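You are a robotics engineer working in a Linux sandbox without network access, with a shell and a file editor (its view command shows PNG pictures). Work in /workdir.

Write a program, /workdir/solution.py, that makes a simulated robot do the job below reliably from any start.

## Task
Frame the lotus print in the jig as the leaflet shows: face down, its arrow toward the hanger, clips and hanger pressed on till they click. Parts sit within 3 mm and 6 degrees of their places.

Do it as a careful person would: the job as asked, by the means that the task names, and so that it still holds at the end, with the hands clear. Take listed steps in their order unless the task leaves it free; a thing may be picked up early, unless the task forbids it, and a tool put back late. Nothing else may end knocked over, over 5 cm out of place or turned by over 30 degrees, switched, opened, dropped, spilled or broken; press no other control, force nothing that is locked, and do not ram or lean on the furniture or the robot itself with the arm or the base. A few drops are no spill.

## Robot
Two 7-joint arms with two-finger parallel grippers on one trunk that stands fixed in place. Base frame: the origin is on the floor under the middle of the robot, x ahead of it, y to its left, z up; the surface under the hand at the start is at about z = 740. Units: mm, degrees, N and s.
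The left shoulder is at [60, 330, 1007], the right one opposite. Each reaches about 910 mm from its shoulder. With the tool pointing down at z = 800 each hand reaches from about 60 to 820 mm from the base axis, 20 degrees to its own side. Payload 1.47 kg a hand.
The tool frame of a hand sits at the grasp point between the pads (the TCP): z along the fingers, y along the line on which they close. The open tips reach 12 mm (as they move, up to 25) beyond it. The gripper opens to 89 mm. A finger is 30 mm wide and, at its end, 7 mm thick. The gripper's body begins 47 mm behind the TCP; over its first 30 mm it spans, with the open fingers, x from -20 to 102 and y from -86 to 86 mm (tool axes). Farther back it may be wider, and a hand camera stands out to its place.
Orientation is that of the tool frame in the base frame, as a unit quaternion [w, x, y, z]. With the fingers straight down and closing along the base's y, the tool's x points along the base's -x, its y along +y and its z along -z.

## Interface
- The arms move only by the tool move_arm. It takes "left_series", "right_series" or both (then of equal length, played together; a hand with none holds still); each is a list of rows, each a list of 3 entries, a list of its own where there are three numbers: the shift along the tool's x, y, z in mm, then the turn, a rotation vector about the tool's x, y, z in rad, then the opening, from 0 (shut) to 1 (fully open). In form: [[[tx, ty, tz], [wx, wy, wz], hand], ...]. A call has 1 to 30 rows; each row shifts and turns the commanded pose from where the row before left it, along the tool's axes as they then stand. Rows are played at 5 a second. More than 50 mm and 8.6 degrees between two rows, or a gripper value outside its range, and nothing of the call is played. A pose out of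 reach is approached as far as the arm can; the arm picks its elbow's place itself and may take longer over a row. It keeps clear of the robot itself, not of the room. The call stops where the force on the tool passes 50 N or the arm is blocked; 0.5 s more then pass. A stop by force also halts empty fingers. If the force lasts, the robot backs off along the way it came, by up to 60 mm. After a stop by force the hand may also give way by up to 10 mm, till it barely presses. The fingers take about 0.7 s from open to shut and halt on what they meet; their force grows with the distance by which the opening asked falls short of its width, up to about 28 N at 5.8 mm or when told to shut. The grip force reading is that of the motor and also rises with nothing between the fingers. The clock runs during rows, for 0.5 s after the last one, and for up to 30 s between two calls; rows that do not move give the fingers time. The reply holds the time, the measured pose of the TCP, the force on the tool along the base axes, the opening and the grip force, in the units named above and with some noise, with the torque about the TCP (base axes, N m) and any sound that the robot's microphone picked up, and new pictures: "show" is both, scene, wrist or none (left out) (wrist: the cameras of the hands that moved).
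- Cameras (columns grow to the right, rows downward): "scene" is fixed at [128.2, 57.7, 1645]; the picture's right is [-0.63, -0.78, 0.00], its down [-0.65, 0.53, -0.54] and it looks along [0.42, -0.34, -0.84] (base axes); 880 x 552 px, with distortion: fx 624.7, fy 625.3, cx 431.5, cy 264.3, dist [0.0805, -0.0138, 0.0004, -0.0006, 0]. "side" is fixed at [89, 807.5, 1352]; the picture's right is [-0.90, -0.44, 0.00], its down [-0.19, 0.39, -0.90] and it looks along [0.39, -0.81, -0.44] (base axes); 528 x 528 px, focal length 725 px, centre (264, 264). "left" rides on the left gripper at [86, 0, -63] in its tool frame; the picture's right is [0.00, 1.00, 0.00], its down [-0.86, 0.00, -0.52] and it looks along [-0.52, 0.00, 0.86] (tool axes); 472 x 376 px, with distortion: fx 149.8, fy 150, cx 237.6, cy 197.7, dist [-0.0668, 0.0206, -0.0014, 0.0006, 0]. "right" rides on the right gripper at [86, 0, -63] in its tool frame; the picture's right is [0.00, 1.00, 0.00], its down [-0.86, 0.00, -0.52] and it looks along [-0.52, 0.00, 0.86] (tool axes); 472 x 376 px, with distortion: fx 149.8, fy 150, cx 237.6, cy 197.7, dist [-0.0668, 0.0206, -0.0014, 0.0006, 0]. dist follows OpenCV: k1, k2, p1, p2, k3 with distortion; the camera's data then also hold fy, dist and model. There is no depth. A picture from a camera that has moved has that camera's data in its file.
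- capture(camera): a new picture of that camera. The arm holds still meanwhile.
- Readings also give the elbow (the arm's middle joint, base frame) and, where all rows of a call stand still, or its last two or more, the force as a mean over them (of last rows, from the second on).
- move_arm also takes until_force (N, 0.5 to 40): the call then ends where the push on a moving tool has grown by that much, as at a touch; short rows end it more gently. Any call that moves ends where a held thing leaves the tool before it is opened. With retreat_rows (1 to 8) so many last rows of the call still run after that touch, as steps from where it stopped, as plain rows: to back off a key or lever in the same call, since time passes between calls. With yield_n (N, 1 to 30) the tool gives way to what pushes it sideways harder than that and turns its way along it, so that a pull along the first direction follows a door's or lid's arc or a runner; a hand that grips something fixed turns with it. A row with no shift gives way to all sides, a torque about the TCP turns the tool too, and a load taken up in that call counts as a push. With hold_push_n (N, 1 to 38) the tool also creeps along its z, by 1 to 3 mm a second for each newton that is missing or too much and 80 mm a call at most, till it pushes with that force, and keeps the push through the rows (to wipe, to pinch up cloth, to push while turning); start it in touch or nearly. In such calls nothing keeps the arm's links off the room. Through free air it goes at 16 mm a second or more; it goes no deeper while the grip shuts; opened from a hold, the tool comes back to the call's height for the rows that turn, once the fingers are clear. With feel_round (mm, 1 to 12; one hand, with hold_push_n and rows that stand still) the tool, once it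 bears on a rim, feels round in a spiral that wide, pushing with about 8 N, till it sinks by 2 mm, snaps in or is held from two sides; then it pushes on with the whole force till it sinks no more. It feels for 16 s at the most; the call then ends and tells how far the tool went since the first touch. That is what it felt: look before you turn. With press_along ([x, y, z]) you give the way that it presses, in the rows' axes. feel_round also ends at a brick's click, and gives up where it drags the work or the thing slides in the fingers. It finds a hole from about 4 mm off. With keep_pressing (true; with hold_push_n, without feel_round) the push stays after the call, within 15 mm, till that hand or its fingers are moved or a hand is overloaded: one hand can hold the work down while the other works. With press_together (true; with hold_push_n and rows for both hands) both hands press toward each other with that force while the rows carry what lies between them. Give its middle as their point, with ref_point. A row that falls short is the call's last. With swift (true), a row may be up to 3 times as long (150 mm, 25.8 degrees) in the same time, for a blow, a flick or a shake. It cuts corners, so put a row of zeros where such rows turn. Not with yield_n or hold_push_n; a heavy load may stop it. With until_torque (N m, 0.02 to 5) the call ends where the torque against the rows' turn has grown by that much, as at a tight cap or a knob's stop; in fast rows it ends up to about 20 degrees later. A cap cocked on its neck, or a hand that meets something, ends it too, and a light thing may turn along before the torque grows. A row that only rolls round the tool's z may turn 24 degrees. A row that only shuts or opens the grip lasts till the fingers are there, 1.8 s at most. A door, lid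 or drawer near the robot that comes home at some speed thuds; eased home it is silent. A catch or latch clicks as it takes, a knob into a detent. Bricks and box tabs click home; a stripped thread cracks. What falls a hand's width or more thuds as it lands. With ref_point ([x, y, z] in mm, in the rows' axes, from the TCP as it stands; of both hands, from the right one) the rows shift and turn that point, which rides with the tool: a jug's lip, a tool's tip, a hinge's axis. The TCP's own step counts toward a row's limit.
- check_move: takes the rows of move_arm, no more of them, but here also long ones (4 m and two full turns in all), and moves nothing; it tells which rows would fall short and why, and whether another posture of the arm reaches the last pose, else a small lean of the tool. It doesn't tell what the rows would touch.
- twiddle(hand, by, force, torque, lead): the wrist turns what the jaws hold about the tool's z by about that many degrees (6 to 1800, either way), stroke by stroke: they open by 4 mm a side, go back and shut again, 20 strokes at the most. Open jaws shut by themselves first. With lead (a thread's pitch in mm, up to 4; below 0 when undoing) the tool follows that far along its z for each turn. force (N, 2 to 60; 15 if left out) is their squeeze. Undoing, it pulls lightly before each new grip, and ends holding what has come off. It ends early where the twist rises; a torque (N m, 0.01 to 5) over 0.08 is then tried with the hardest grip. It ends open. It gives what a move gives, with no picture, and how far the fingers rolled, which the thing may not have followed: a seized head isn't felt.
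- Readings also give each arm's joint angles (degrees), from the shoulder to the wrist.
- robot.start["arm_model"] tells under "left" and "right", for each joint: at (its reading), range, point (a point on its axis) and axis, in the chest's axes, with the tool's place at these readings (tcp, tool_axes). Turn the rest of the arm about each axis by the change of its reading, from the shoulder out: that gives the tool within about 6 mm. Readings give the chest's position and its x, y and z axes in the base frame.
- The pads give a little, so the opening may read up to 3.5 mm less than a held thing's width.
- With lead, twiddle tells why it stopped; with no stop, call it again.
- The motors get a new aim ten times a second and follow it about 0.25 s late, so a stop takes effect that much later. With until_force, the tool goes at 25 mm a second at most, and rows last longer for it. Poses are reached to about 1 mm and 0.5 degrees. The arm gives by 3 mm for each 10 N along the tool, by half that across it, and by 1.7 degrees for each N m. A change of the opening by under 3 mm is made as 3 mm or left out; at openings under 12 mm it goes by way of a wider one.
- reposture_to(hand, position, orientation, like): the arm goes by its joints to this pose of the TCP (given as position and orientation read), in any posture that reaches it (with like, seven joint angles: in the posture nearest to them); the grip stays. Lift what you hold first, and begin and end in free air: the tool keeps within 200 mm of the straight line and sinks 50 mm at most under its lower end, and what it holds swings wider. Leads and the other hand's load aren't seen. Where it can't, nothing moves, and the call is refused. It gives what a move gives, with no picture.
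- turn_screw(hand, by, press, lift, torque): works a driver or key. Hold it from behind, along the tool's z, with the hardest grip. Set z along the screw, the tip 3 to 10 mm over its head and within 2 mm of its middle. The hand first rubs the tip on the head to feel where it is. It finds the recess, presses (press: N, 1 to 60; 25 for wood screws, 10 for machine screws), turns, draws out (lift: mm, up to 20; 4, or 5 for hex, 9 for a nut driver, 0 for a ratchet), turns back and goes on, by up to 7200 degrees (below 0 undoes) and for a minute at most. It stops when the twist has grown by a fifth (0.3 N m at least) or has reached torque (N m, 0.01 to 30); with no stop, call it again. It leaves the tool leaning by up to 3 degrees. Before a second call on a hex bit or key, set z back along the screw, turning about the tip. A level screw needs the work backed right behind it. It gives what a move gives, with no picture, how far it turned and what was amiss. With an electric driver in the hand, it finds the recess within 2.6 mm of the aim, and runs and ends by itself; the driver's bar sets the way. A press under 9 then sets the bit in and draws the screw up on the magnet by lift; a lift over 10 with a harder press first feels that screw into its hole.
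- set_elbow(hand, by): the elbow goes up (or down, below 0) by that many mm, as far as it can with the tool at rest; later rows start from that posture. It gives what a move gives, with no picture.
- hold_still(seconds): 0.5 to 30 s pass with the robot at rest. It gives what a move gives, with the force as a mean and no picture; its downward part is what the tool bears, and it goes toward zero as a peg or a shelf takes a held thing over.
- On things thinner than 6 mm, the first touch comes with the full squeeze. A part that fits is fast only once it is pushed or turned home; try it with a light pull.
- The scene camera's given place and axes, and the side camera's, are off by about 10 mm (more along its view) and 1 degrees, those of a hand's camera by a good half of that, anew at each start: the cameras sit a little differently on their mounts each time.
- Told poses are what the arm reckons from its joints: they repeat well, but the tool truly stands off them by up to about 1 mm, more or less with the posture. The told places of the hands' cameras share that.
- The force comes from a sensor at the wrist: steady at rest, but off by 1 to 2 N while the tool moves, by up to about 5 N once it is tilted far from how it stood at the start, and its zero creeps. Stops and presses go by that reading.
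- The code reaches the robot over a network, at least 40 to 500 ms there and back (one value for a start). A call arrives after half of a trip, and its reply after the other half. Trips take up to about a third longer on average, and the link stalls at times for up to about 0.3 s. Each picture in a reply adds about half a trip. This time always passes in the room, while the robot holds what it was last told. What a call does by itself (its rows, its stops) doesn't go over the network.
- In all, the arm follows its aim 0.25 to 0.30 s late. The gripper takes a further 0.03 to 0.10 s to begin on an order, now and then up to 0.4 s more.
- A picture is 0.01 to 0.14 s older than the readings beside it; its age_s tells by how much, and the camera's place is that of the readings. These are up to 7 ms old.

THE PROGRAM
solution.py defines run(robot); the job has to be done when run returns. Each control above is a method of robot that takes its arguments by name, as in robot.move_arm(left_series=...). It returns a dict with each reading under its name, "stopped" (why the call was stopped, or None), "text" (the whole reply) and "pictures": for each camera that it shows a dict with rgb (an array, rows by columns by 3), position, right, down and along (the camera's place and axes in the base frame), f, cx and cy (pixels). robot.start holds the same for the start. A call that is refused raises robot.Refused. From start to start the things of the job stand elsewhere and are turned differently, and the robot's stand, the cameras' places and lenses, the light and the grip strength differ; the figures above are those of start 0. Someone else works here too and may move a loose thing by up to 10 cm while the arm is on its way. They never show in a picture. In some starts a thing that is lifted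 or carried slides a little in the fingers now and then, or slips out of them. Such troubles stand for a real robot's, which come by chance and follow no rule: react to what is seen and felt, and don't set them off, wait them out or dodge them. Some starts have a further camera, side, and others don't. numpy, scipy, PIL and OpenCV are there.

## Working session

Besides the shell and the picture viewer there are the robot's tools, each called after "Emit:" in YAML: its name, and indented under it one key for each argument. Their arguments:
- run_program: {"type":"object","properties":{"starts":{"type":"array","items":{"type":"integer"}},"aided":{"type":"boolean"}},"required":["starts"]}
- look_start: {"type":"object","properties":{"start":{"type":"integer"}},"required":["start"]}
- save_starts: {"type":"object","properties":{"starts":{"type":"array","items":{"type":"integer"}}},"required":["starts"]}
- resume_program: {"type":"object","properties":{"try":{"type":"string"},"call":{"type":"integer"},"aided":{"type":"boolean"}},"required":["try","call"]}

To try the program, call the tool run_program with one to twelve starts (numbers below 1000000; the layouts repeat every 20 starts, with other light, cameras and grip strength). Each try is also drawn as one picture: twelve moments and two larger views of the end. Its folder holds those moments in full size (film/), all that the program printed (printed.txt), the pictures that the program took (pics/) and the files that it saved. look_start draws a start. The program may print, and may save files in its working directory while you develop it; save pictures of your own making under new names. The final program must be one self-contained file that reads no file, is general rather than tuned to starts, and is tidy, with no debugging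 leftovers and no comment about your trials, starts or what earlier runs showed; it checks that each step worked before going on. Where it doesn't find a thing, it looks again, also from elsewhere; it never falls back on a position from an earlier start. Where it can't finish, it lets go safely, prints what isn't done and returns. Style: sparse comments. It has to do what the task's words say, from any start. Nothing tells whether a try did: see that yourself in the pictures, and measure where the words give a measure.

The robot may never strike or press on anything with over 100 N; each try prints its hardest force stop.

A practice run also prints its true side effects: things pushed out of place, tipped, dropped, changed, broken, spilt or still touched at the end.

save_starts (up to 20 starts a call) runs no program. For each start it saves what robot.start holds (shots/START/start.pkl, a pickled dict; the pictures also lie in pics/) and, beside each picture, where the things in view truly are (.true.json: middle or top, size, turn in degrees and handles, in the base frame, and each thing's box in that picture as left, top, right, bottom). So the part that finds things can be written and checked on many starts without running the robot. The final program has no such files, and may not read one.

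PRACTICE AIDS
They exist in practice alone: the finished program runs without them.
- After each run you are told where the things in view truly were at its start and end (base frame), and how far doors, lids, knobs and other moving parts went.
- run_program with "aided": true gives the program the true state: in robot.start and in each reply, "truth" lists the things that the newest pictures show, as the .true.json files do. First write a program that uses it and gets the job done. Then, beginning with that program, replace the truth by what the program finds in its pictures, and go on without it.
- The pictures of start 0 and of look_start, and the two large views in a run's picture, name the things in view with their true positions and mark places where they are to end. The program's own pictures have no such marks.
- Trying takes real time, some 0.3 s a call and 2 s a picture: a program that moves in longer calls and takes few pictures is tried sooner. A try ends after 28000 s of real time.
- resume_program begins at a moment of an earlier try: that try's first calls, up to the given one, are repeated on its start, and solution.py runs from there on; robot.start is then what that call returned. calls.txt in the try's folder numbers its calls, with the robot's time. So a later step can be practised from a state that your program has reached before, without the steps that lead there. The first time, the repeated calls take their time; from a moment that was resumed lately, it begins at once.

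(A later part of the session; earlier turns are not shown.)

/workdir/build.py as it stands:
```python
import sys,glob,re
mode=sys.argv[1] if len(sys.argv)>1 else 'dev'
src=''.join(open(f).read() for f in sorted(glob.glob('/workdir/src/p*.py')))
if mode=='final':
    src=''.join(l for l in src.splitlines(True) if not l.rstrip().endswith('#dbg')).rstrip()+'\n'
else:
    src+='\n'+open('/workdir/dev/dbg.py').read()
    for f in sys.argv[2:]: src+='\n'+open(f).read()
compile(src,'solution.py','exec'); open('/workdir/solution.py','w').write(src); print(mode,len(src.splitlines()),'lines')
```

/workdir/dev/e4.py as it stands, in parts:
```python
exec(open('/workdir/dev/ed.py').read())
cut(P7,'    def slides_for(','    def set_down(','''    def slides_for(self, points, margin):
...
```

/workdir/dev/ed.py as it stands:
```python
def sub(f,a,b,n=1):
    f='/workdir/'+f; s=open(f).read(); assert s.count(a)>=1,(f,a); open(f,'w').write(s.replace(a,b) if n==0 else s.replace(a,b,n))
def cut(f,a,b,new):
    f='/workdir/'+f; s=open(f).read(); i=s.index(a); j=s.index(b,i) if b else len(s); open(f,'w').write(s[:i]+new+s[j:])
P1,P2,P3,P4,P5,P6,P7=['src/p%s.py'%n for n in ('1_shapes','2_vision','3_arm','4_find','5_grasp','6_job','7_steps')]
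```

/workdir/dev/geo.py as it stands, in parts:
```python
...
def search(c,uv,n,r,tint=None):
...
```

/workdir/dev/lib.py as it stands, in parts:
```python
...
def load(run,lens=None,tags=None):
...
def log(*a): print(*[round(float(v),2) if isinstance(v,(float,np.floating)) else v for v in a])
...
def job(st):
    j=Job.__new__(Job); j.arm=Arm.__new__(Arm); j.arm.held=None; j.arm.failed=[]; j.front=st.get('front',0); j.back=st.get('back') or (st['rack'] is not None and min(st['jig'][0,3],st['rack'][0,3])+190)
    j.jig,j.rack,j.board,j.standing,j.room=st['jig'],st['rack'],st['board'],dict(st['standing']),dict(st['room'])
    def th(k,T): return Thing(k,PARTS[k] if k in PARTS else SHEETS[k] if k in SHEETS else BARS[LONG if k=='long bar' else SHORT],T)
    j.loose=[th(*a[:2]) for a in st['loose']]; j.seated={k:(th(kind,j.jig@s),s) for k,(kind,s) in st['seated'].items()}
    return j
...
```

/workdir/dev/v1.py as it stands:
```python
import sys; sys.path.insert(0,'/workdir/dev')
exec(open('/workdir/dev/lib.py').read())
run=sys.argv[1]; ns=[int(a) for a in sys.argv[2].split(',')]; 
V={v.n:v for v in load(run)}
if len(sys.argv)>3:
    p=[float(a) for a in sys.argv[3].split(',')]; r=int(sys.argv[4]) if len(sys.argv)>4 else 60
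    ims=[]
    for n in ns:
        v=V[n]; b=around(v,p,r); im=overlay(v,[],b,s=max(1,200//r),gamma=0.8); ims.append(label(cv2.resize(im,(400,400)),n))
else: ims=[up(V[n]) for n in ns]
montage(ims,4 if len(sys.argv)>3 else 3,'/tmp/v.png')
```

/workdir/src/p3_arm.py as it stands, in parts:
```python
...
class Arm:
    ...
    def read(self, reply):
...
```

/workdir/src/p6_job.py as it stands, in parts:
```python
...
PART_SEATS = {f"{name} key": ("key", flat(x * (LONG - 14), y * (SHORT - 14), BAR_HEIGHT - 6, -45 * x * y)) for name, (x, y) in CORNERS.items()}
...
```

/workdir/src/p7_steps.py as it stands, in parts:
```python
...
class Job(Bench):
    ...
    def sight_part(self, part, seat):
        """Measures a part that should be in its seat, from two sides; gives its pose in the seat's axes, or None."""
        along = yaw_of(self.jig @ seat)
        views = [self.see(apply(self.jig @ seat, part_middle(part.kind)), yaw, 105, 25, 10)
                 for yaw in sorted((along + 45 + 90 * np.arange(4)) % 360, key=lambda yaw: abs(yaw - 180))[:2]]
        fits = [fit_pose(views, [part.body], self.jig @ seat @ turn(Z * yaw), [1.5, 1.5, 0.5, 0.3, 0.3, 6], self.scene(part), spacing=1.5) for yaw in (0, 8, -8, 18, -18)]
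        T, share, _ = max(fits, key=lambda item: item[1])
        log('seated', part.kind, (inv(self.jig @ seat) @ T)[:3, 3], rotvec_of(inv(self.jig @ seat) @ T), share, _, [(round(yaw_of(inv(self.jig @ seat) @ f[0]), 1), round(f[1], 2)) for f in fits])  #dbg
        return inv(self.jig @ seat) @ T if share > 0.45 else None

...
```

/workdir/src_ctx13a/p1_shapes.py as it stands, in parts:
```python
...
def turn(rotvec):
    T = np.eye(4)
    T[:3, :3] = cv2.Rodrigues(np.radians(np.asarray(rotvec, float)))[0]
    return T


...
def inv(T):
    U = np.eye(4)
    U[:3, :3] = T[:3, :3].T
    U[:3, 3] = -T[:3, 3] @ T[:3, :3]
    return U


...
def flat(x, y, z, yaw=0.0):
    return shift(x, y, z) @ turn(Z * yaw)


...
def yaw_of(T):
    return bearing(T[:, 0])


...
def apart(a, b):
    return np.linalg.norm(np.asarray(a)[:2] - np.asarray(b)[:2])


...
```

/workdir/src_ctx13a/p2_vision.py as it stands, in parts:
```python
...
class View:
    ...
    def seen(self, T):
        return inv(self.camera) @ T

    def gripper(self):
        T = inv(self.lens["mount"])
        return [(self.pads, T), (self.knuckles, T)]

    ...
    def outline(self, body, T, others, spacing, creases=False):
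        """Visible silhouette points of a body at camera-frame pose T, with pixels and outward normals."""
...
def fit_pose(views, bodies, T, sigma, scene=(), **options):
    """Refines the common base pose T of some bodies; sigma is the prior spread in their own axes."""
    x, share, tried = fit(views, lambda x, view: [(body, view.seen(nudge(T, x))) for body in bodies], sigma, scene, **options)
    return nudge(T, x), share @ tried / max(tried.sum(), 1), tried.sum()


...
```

```bash
cd /workdir; grep -v "File \|\^\|~\|^    \|^$\|Traceback" runs/027_start93/log.txt | cut -c1-200 | head -50; echo; grep -v "File \|\^\|~\|^    \|^$\|Traceback" runs/028_start97/log.txt | cut -c1-200 | sed -n '/CKPT near right clip/,/CKPT near left/p'; grep -v "File \|\^\|~\|^    \|^$\|Traceback" runs/028_start97/log.txt | cut -c1-200 | head -24
```

```text
[c0 p0] CKPT parts 418
[c6 p6] rack [1.66 1.04 0.01] 0.72 727.0
[c6 p6] part hanger (450.5 -653.9 749.2 y52.5 t25.0) 1364 1.0 0.9 -0.39
[c6 p6] part clip (542.0 -357.1 747.6 y-11.3 t173.1) 720 1.0 0.59 1.02
[c6 p6] CKPT far left clip 424
[c8 p8] part clip (540.2 -356.9 746.9 y-23.2 t180.0) 874 0.8 0.59 6.41
[c8 p8] part clip (540.3 -356.9 746.9 y-23.3 t180.0) 878 0.82 0.61 6.19
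[c8 p8] part clip (547.1 -359.2 756.4 y-5.5 t84.6) 734 0.71 0.62 -1.99
[c10 p10] part clip (541.9 -358.2 746.9 y-13.1 t180.0) 1251 1.0 0.84 1.7
[c12 p12] part clip (541.9 -358.2 746.9 y-10.9 t180.0) 1167 0.98 0.8 0.87
[c12 p12] pinch clip (541.9 -358.2 746.9 y-10.9 t180.0) (np.float64(30.7), np.float64(35.7), False) 79.0 [-0. 12. -0.] [-14.25   8.35  25.02]
[c14 p13] last look clip 0.82 383.56
[c16 p13] take clip 30.7 30.8 [-0.07  0.72 -0.81] [-0.2 -0.8  1.3]
[c20 p13] set down clip 65.0 127.0 -1.15 [-0.3 -1.3  0.3]
[c24 p15] part clip (402.4 -15.1 755.6 y90.5 t90.8) 1490 1.0 1.04 -1.99
[c24 p15] pinch clip (402.4 -15.1 755.6 y90.5 t90.8) (14, 22, False) -180.0 [1.16 0.   0.  ] [-13.     0.    17.16]
[c25 p16] last look clip 1.49 317.89
[c27 p16] take clip 14 14.0 [0.54 0.25 0.82] [-0.3 -1.   0.8]
[c31 p16] set down clip 65.0 25.77 0.09 [ 0.  -0.9 -0.2]
[c36 p18] part clip (405.6 -16.3 752.8 y83.4 t0.0) 1576 1.0 1.04 0.34
[c36 p18] pinch clip (405.6 -16.3 752.8 y83.4 t0.0) (14, 22, True) 158.0 [0. 0. 0.] [-0.    0.   24.06]
[c37 p19] last look clip 1.59 406.01
[c39 p19] take clip 14 14.0 [-0.03 -0.67 -0.2 ] [-0.4 -1.1  1.1]
[c41 p20] in hand clip [-0.8  -0.08  0.    0.   -0.   -0.05] [0.88]
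[c41 p20] pin 0.15
[c41 p20] seat clip 0 26 [-0.98 -0.39 -0.  ] -0.0
[c43 p20] dab clip [-0.5  0. ] [-1.14 -0.26  3.89] [ 0.2 -0.5  0. ] [0.2, -0.04, -0.01]
[c45 p20] dab clip [-0.5  0.3] [-0.08  0.03  4.59] [ 0.  -0.3  0.6] [0.21, -0.03, -0.01]
[c47 p20] dab clip [-0.9  0.3] [-1.85  0.07  3.99] [ 0.1 -0.2  0.1] [0.18, -0.01, -0.01]
[c49 p20] dab clip [-0.8  0.4] [-1.05 -0.23  0.79] [ 0.1 -0.2  2.6] [0.18, 0.0, 0.0]
[c49 p20] entered clip 4 [-1.05 -0.23  0.79] 4.59 0.99 (np.float64(-15.05333031112352), array([-0.,  0.,  0.]))
[c53 p22] seated clip [-0.16 -0.68  1.23] [-0.03 -0.08 -1.7 ] 0.89 190.0 [(np.float64(-1.7), np.float64(0.89)), (np.float64(10.2), np.float64(0.75)), (np.float64(-1.8), np.float64(0.88)), (np.float64(
[c55 p22] height far left clip 1.29
[c56 p22] push [ 502.6 -164.6  807.3] [ 0.6 -0.1  4.7] False
[c57 p22] push [ 502.7 -164.5  807.2] [-0.3 -0.7  8.2] False
[c58 p22] push [ 502.8 -164.7  807.1] [-0.6 -0.2 11.3] False
[c59 p22] push [ 502.8 -164.7  807.2] [-0.8 -0.2 14.2] False
[c60 p22] push [ 502.7 -164.8  805.9] [-3.3 -1.4 20.1] True
[c62 p22] CKPT hanger 480
[c64 p24] part hanger (450.4 -654.5 748.9 y56.3 t21.7) 1753 0.94 0.93 2.17
[c64 p24] pinch hanger (450.4 -654.5 748.9 y56.3 t21.7) (14, 22, False) 72.0 [1.91 0.   0.  ] [-9.    0.   23.57]
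[c65 p25] last look hanger 1.14 397.55
[c67 p25] take hanger 14 14.0 [-0.04  0.59  0.32] [-0.4 -0.9  1.5]
[c72 p25] set down hanger 22.5 0.89 -0.02 [-0.6 -0.4  1.1]
[c76 p27] part hanger (406.4 -17.3 752.8 y-95.7 t0.0) 883 1.0 0.47 0.12
[c76 p27] part hanger (406.4 -17.3 752.8 y-95.8 t0.0) 886 1.0 0.47 0.03
[c76 p27] pinch hanger (406.4 -17.3 752.8 y-95.8 t0.0) (14, 22, True) -36.0 [-0. -0. -0.] [ 0.    0.   24.06]
[c77 p28] last look hanger 0.66 417.01
[c79 p28] take hanger 14 14.0 [ 0.24 -0.55  0.69] [-0.1 -1.3  0.6]
[c82 p29] in hand hanger [-1.18  0.24  0.   -0.   -0.   -0.  ] [0.76]

[c62 p13] CKPT near right clip 313
[c64 p15] part clip (536.9 -519.2 754.7 y-127.4 t0.0) 1391 1.0 0.94 0.72
[c64 p15] pinch clip (536.9 -519.2 754.7 y-127.4 t0.0) (14, 22, True) 38.0 [-0. -0.  0.] [ 0.    0.   24.06]
[c65 p16] last look clip 1.17 466.56
[c67 p16] take clip 14 13.5 [ 0.61 -0.69  0.1 ] [-0.2 -0.3  0.3]
[c71 p17] in hand clip [ 0.29  0.24  0.   -0.    0.    0.08] [0.62]
[c71 p17] pin 0.14
[c71 p17] seat clip 14 33 [-1.72 -0.14 -0.  ] -0.0
[c73 p17] dab clip [-0.5  0. ] [ 0.1  -0.52  3.98] [-0.3  0.1  0. ] [0.06, -0.02, -0.02]
[c75 p17] dab clip [-1.1  0. ] [-1.59  0.37  4.78] [-0.2  0.   0.5] [0.05, -0.02, -0.03]
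[c77 p17] dab clip [-0.2  0. ] [-0.16  0.03  0.98] [-0.4  0.1  2.8] [0.03, -0.01, -0.02]
[c77 p17] entered clip 3 [-0.16  0.03  0.98] 4.78 0.97 (np.float64(-105.12682746709159), array([ 0., -0., -0.]))
[c81 p19] seated clip [ 1.24 -0.37  1.35] [ 0.07 -0.15 -4.38] 0.69 204.0 [(np.float64(-3.6), np.float64(0.67)), (np.float64(7.9), np.float64(0.53)), (np.float64(-4.4), np.float64(0.69)), (np.float64(1
[c86 p19] twisted 4.38 14.0 [-0.2 -0.1  0.4] [0.02, 0.0, -0.03]
[c90 p21] seated clip [1.54 0.08 0.46] [-0.01 -0.11 -9.81] 0.67 206.0 [(np.float64(0.1), np.float64(0.61)), (np.float64(0.0), np.float64(0.63)), (np.float64(-9.8), np.float64(0.67)), (np.float64(15.9)
[c95 p21] twisted 9.81 14.0 [ 0.  -0.2  0.3] [0.03, -0.01, -0.03]
[c99 p23] seated clip [ 1.28 -0.05  1.88] [ 0.19 -0.17 10.63] 0.75 206.0 [(np.float64(-0.4), np.float64(0.66)), (np.float64(10.6), np.float64(0.75)), (np.float64(-10.8), np.float64(0.68)), (np.float64
[c104 p23] twisted -10.63 13.5 [-0.3 -0.3  0.3] [0.03, -0.03, -0.02]
[c108 p25] seated clip [ 1.47 -0.22  1.42] [ 0.08 -0.23  5.05] 0.7 204.0 [(np.float64(0.6), np.float64(0.63)), (np.float64(5.0), np.float64(0.7)), (np.float64(-4.7), np.float64(0.64)), (np.float64(18.
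[c113 p25] twisted -5.05 14.0 [-0.1 -0.2  0.2] [0.02, -0.01, -0.02]
<run_path>.Lost: the clip does not turn on its pin
[c119 p28] part clip (473.4 -274.6 774.9 y87.2 t0.0) 826 1.0 1.03 2.33
[c121 p30] seated clip [-0.55 -0.19  1.  ] [-0.05 -0.06 -1.03] 0.65 205.0 [(np.float64(-1.0), np.float64(0.65)), (np.float64(-0.0), np.float64(0.62)), (np.float64(-1.4), np.float64(0.64)), (np.float64
[c124 p30] height near right clip 1.38
[c125 p30] push [ 473.6 -272.8  807. ] [-0.9 -0.2  7.5] False
[c126 p30] push [ 473.5 -272.8  807. ] [0.  0.2 9.3] False
[c127 p30] push [ 473.7 -272.7  806.9] [-1.5  0.1 13.4] False
[c128 p30] push [ 473.5 -272.5  805.8] [-0.9  0.2 15.4] True
[c130 p30] CKPT near left clip 381
[c0 p0] CKPT print 251
[c2 p1] rack [ 0.42  0.65 -0.  ] 0.74 189.0
[c4 p2] rack [-0.58 -1.98  0.  ] 0.73 283.0
[c7 p2] take print 2.0 1.9 [-0.28  0.11  0.81] [ 0.2 -0.1  0.9]
[c8 p2] slid print -103.67 -103.41 [0.4 0.  0.4]
[c11 p3] jig [ 0.21 -0.06  0.  ] 0.89 151.0
[c13 p3] sheet corner print [0.7  0.61 0.63] [1.1 0.4 2.6] [0.19, 0.29, -0.14]
[c15 p3] sheet wall True [ 1.67 -0.46  2.37] [2.2 0.5 2.7] [0.2, 0.14, -0.05]
[c17 p3] sheet level True -0.58 [ 0.76 -0.03  3.5 ] [1.  0.3 2.1] [0.12, 0.12, -0.11]
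[c19 p3] sheet foot True [3.   7.75 1.54] [1.  0.5 2.5] [0.1, 0.07, -0.1]
[c25 p4] jig [-0.74 -0.12  0.  ] 0.88 113.0
[c29 p4] sheet heights print [ 0.19 -0.01] 0.75 True
[c29 p4] CKPT backing 280
[c31 p5] rack [ 0.43 -0.28  0.  ] 0.8 211.0
[c34 p5] take backing 4.0 4.3 [-0.71 -0.21  0.79] [ 0.2 -0.2  0.9]
[c35 p5] slid backing -10 -11.38 [ 0.4 -0.1  0.1]
[c37 p6] jig [0.59 0.01 0.  ] 0.89 149.0
[c39 p6] sheet corner backing [-0.51 -0.46  1.44] [1.1 0.5 2.3] [0.2, 0.32, -0.15]
[c41 p6] sheet wall True [-0.23 -0.01  3.34] [1.9 0.7 2.4] [0.22, 0.25, -0.11]
[c43 p6] sheet level True -0.38 [0.31 0.09 3.4 ] [0.5 0.3 2.1] [0.13, 0.12, -0.12]
[c45 p6] sheet foot True [ 0.08 -0.68  2.77] [0.7 0.9 1.9] [0.14, 0.09, -0.1]
[c51 p7] jig [-0.3  -0.24  0.  ] 0.88 113.0
[c55 p7] sheet heights backing [0.19 0.39] 0.63 False
[c55 p7] CKPT parts 306
```

```bash
cd /workdir && grep "seated clip" runs/028_start97/log.txt | sed 's/np.float64//g' | cut -c1-220; python3 dev/v1.py 028_start97 17,18,19,20,21,22,28,29 474,-268,772 45
```

```text
[c81 p19] seated clip [ 1.24 -0.37  1.35] [ 0.07 -0.15 -4.38] 0.69 204.0 [((-3.6), (0.67)), ((7.9), (0.53)), ((-4.4), (0.69)), ((19.6), (0.55)), ((-16.6), (0.61))]
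[c90 p21] seated clip [1.54 0.08 0.46] [-0.01 -0.11 -9.81] 0.67 206.0 [((0.1), (0.61)), ((0.0), (0.63)), ((-9.8), (0.67)), ((15.9), (0.54)), ((-19.8), (0.55))]
[c99 p23] seated clip [ 1.28 -0.05  1.88] [ 0.19 -0.17 10.63] 0.75 206.0 [((-0.4), (0.66)), ((10.6), (0.75)), ((-10.8), (0.68)), ((13.9), (0.72)), ((-22.2), (0.61))]
[c108 p25] seated clip [ 1.47 -0.22  1.42] [ 0.08 -0.23  5.05] 0.7 204.0 [((0.6), (0.63)), ((5.0), (0.7)), ((-4.7), (0.64)), ((18.4), (0.56)), ((-20.4), (0.59))]
[c121 p30] seated clip [-0.55 -0.19  1.  ] [-0.05 -0.06 -1.03] 0.65 205.0 [((-1.0), (0.65)), ((-0.0), (0.62)), ((-1.4), (0.64)), ((18.1), (0.55)), ((-18.3), (0.53))]
[c143 p36] seated clip [-0.05 -0.14 -0.58] [-0.25 -0.05 -0.44] 0.69 208.0 [((-0.4), (0.69)), ((0.6), (0.63)), ((-0.9), (0.68)), ((14.7), (0.56)), ((-18.2), (0.49))]
[c167 p42] seated clip [ 0.32 -0.73  1.14] [ 0.03 -0.15 -0.64] 0.6 197.0 [((-0.5), (0.59)), ((5.2), (0.58)), ((-0.6), (0.6)), ((18.9), (0.48)), ((-15.9), (0.55))]
[c193 p48] seated clip [-1.52 -0.18  0.9 ] [-0.09 -0.1   0.52] 0.7 204.0 [((0.5), (0.7)), ((0.8), (0.7)), ((0.3), (0.7)), ((15.5), (0.6)), ((-20.2), (0.61))]
```

View /tmp/v.png

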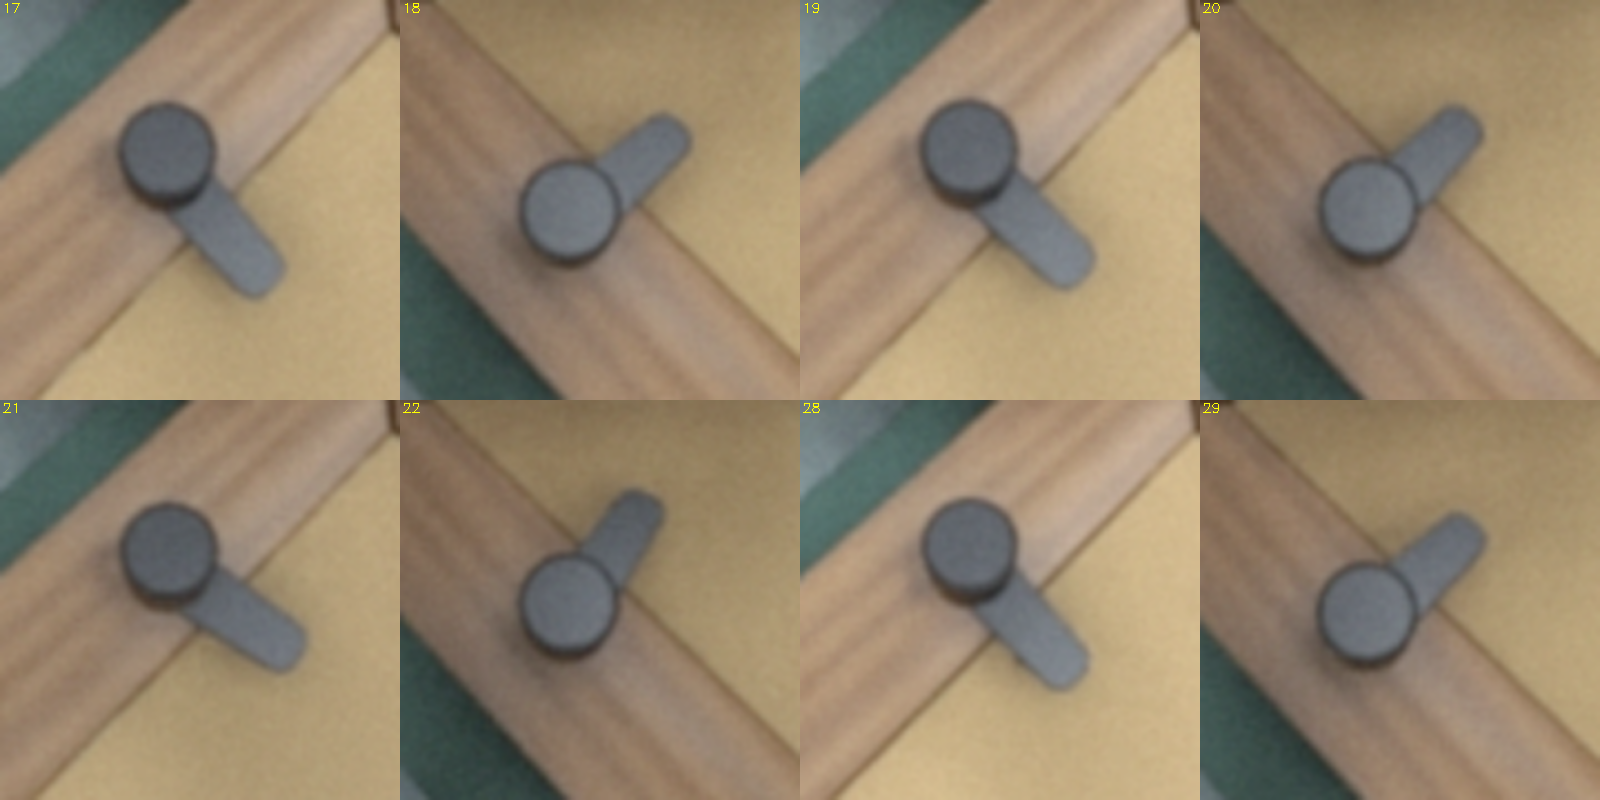

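```bash
cd /workdir && sed -n '/^def find_edges/,/^def fit(/p' src/p2_vision.py; grep -n "tint" src/p1_shapes.py; sed -n '/^def chroma/,/^$/p' src/p2_vision.py; sed -n '/^def fit_pose/,$p' src/p2_vision.py
```

```text
def find_edges(image, uv, normals, radius, tint=None):
    """Offset along each normal to the strongest nearby edge, and that edge's strength."""
    steps = np.arange(-radius - 2, radius + 2.01, 0.25)
    profile = 0
    for side in (-0.8, 0, 0.8):
        at = (uv + side * normals[:, ::-1] * (-1, 1))[:, None] + normals[:, None] * steps[:, None]
        profile += cv2.remap(image, *at.astype(np.float32).transpose(2, 0, 1), cv2.INTER_CUBIC, borderMode=cv2.BORDER_REPLICATE) / 3
    if tint is not None:
        profile = 2 * (profile - 0.9 * (profile @ unit(tint))[..., None] * unit(tint))
    slope = 4 * np.linalg.norm(gaussian_filter1d(profile, 2.0, axis=1, order=1), axis=2)
    peaks = np.where((slope >= np.roll(slope, 1, 1)) & (slope > np.roll(slope, -1, 1)) & (abs(steps) <= radius), slope, 0)
    i, k = np.arange(len(uv)), (peaks * np.exp(-0.5 * (steps / radius) ** 2)).argmax(1).clip(1, len(steps) - 2)
    before, at, after = slope[i, k - 1], slope[i, k], slope[i, k + 1]
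    return steps[k] + 0.125 * (before - after) / np.minimum(before - 2 * at + after, -1e-6), peaks[i, k]


def fit(views, model, sigma, scene=(), radii=(3, 2, 1.5, 1.2), spacing=2.5, start=None, passive=0, tinted=True):
114:    """A union of convex prisms. Its tint, if any, lets the edge search ignore its own shading."""
116:    def __init__(self, prisms, tint=None):
117:        self.prisms, self.tint = prisms, tint
def chroma(image):
    """Log ratios red to green and green to blue, and the log brightness."""
    r, g, b = np.log(cv2.GaussianBlur(image, (0, 0), 0.6) + 6).transpose(2, 0, 1)
    return r - g, g - b, (r + g + b) / 3

def fit_pose(views, bodies, T, sigma, scene=(), **options):
    """Refines the common base pose T of some bodies; sigma is the prior spread in their own axes."""
    x, share, tried = fit(views, lambda x, view: [(body, view.seen(nudge(T, x))) for body in bodies], sigma, scene, **options)
    return nudge(T, x), share @ tried / max(tried.sum(), 1), tried.sum()


def chroma(image):
    """Log ratios red to green and green to blue, and the log brightness."""
    r, g, b = np.log(cv2.GaussianBlur(image, (0, 0), 0.6) + 6).transpose(2, 0, 1)
    return r - g, g - b, (r + g + b) / 3


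def grid(frame, x_range, y_range, step):
    x, y = np.meshgrid(np.arange(*x_range, step), np.arange(*y_range, step), indexing="ij")
    return apply(frame, np.stack([x, y, 0 * x], -1))


def pooled(layers, unseen=0.0):
    layers = np.array(layers)
    count = np.isfinite(layers).sum(0)
    return np.where(count > 0, np.nansum(layers, 0) / np.maximum(count, 1), unseen).astype(np.float32)


def match_outline(layer, points, polygon, yaws, rim=8.0, hole=None):
    """Best flat pose, for each yaw, of a polygon on a top-view layer (1 on the thing, 0 off it), best first. A hole doesn't count."""
    step = np.linalg.norm(points[1, 0] - points[0, 0])
    reach = int((np.linalg.norm(polygon, axis=1).max() + rim) / step) + 2

    def filled(polygon, yaw):
        corners = apply(turn(Z * yaw), np.c_[polygon, np.zeros(len(polygon))])[:, 1::-1] / step + reach
        return cv2.fillPoly(np.zeros((2 * reach + 1,) * 2, np.float32), [(corners * 16).astype(np.int32)], 1, shift=4)

    found = []
    for yaw in yaws:
        shape = filled(polygon, yaw)
        around = cv2.dilate(shape, cv2.getStructuringElement(cv2.MORPH_ELLIPSE, (2 * int(rim / step) + 1,) * 2)) - shape
        if hole is not None:
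            shape *= 1 - filled(hole, yaw)
        score = cv2.filter2D(layer, -1, shape / shape.sum() - 0.5 * around / around.sum(), borderType=cv2.BORDER_CONSTANT)
        at = np.unravel_index(score.argmax(), score.shape)
        found.append((float(score[at]), flat(*points[at], yaw)))
    return sorted(found, key=lambda item: -item[0])
```

```bash
cd /workdir && cat > dev/t103.py <<'E'
import sys,re; sys.path.insert(0,'/workdir/dev')
exec(open('/workdir/dev/lib.py').read())
def contrast(views,body,T,scene):
    s=[]
    for view in views:
        _,uv,normals=view.outline(body,view.seen(T),[(b,view.seen(U)) for b,U in scene]+view.gripper(),1.0)
        if len(uv):
            a,b=(cv2.remap(view.image,*(uv+k*normals).astype(np.float32).T[:,None],cv2.INTER_LINEAR)[0] for k in (-1,1))
            s.append(np.linalg.norm(a-b,axis=1))
    return np.concatenate(s).mean()
out=[]
runs=sorted(glob.glob('/workdir/runs/02[2678]_start*'))[int(sys.argv[1])::2]
for r in runs:
    name=os.path.basename(r); V={v.n:v for v in load(name)}; step=None
    for l in open(r+'/log.txt'):
        m=re.search(r'CKPT (.*) \d+',l)
        if m: step=m[1]
        m=re.match(r'\[c\d+ p(\d+)\] seated (\w+) \[(.*?)\] \[(.*?)\]',l)
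        if not m: continue
        n=int(m[1]); views=[V[n-2],V[n-1]]; kind=m[2]
        j=job(views[1].state); S=j.jig@PART_SEATS[step][1]
        part=min([t for t in j.loose if t.kind==kind],key=lambda t:apart(t.middle,S[:3,3]))
        if apart(part.T[:3,3],S[:3,3])<4: S=flat(*part.T[:2,3],S[2,3],yaw_of(S))
        scene=j.scene(part); res=[]
        for yaw in (0,8,-8,18,-18):
            T,share,_=fit_pose(views,[part.body],S@turn(Z*yaw),[1.5,1.5,0.5,0.3,0.3,6],scene,spacing=1.5)
            res.append((yaw_of(inv(S)@T),share,contrast(views,part.body,T,scene),T))
        T=max(res,key=lambda r:r[2])[3]
        T2,share2,_=fit_pose(views,[part.body],T,[1.5,1.5,0.5,0.3,0.3,6],scene,spacing=1.5)
        ys=np.arange(-24,24.1,1.0); y0=yaw_of(inv(S)@T)
        scan=np.array([contrast(views,part.body,T@turn(Z*(y-y0)),scene) for y in ys])
        out.append((name,n,kind,[r[:3] for r in res],yaw_of(inv(S)@T2),ys,scan,float(m[4].split()[2])))
    pickle.dump(out,open('/tmp/sp%s.pkl'%sys.argv[1],'wb'))
E
(python3 dev/t103.py 0 > /tmp/o0 2>&1 &) ; python3 dev/t103.py 1 > /tmp/o1 2>&1; sleep 20; cat /tmp/o0 /tmp/o1; cat > dev/t104.py <<'E'
import pickle,numpy as np
D=pickle.load(open('/tmp/sp0.pkl','rb'))+pickle.load(open('/tmp/sp1.pkl','rb'))
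print(len(D)); d=[]
for name,n,kind,res,y2,ys,scan,logged in D:
    a=max(res,key=lambda r:r[1]); b=max(res,key=lambda r:r[2]); s=ys[scan.argmax()]
    d.append((a[0]-b[0],b[0]-y2,b[0]-s))
    if abs(a[0]-b[0])>1.5 or abs(b[0]-s)>1.5 or abs(logged-b[0])>1.5: print(name,n,kind,'log',logged,'share %.1f contrast %.1f refit %.1f scan %.0f'%(a[0],b[0],y2,s),[(round(float(r[0]),1),round(float(r[1]),2),round(float(r[2]))) for r in res])
print(np.std(d,0))
E
python3 dev/t104.py
```

```text
144
026_start102 116 clip log 1.18 share 1.2 contrast 1.1 refit 0.8 scan -1 [(1.2, 0.81, 49), (1.3, 0.8, 49), (1.1, 0.81, 49), (21.8, 0.6, 32), (-12.2, 0.64, 37)]
026_start102 130 hanger log 5.51 share 5.5 contrast 8.4 refit 7.5 scan 8 [(5.5, 0.77, 112), (8.4, 0.76, 134), (-5.9, 0.49, 59), (10.6, 0.68, 111), (-15.9, 0.51, 50)]
026_start92 154 clip log -2.15 share -2.2 contrast -0.5 refit -1.6 scan -1 [(-1.3, 0.85, 52), (-0.5, 0.79, 52), (-2.2, 0.85, 51), (20.2, 0.6, 38), (-16.4, 0.6, 37)]
026_start92 164 hanger log -0.96 share -1.0 contrast 1.6 refit 1.8 scan 2 [(1.6, 0.71, 146), (4.6, 0.71, 115), (-1.0, 0.8, 124), (18.6, 0.58, 63), (-16.2, 0.55, 61)]
026_start94 103 clip log -2.39 share -2.4 contrast -0.1 refit 0.3 scan 1 [(-0.2, 0.77, 52), (-0.1, 0.77, 52), (-2.4, 0.79, 51), (18.6, 0.7, 38), (-24.6, 0.67, 37)]
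022_start81 109 hanger log -3.0 share -3.0 contrast -3.0 refit -2.7 scan -1 [(-3.0, 0.75, 118), (1.9, 0.73, 115), (-3.0, 0.79, 116), (15.6, 0.53, 61), (-17.4, 0.51, 60)]
022_start81 111 hanger log -1.74 share -1.7 contrast -1.1 refit -0.4 scan 1 [(-1.1, 0.68, 130), (3.4, 0.66, 120), (-1.7, 0.72, 120), (17.0, 0.53, 64), (-15.8, 0.55, 65)]
028_start97 21 clip log -9.81 share -9.8 contrast 0.0 refit -1.0 scan -1 [(0.1, 0.61, 40), (0.0, 0.63, 44), (-9.8, 0.67, 32), (15.9, 0.54, 31), (-19.8, 0.55, 30)]
[0.97622661 0.68204099 0.57560674]
```

```bash
cd /workdir && python3 - <<'E'
exec(open('/workdir/dev/ed.py').read())
sub(P2,"def chroma(image):",'''def outline_contrast(views, body, T, scene):
    """The mean step in colour across a body's outline."""
    steps = [0.0]
    for view in views:
        _, uv, normals = view.outline(body, view.seen(T), [(other, view.seen(U)) for other, U in scene] + view.gripper(), 1.0)
        if len(uv):
            inner, outer = (cv2.remap(view.image, *(uv + side * normals).astype(np.float32).T[:, None], cv2.INTER_LINEAR)[0] for side in (-1, 1))
            steps += list(np.linalg.norm(inner - outer, axis=1))
    return np.mean(steps)


def chroma(image):''')
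sub(P7,"""        T, share, _ = max(fits, key=lambda item: item[1])
        log('seated'""","""        T, share, _ = max(fits, key=lambda item: outline_contrast(views, part.body, item[0], self.scene(part)))
        log('seated'""")
sub(P7,"for yaw in (0, 8, -8, 18, -18)]\n        T, share","for yaw in (0, 4, -4, 9, -9, 18, -18)]\n        T, share")
sub(P7,"[(round(yaw_of(inv(self.jig @ seat) @ f[0]), 1), round(f[1], 2)) for f in fits]","np.array([yaw_of(inv(self.jig @ seat) @ f[0]) for f in fits])")
E
python3 build.py dev
```

```text
dev 2505 lines
```

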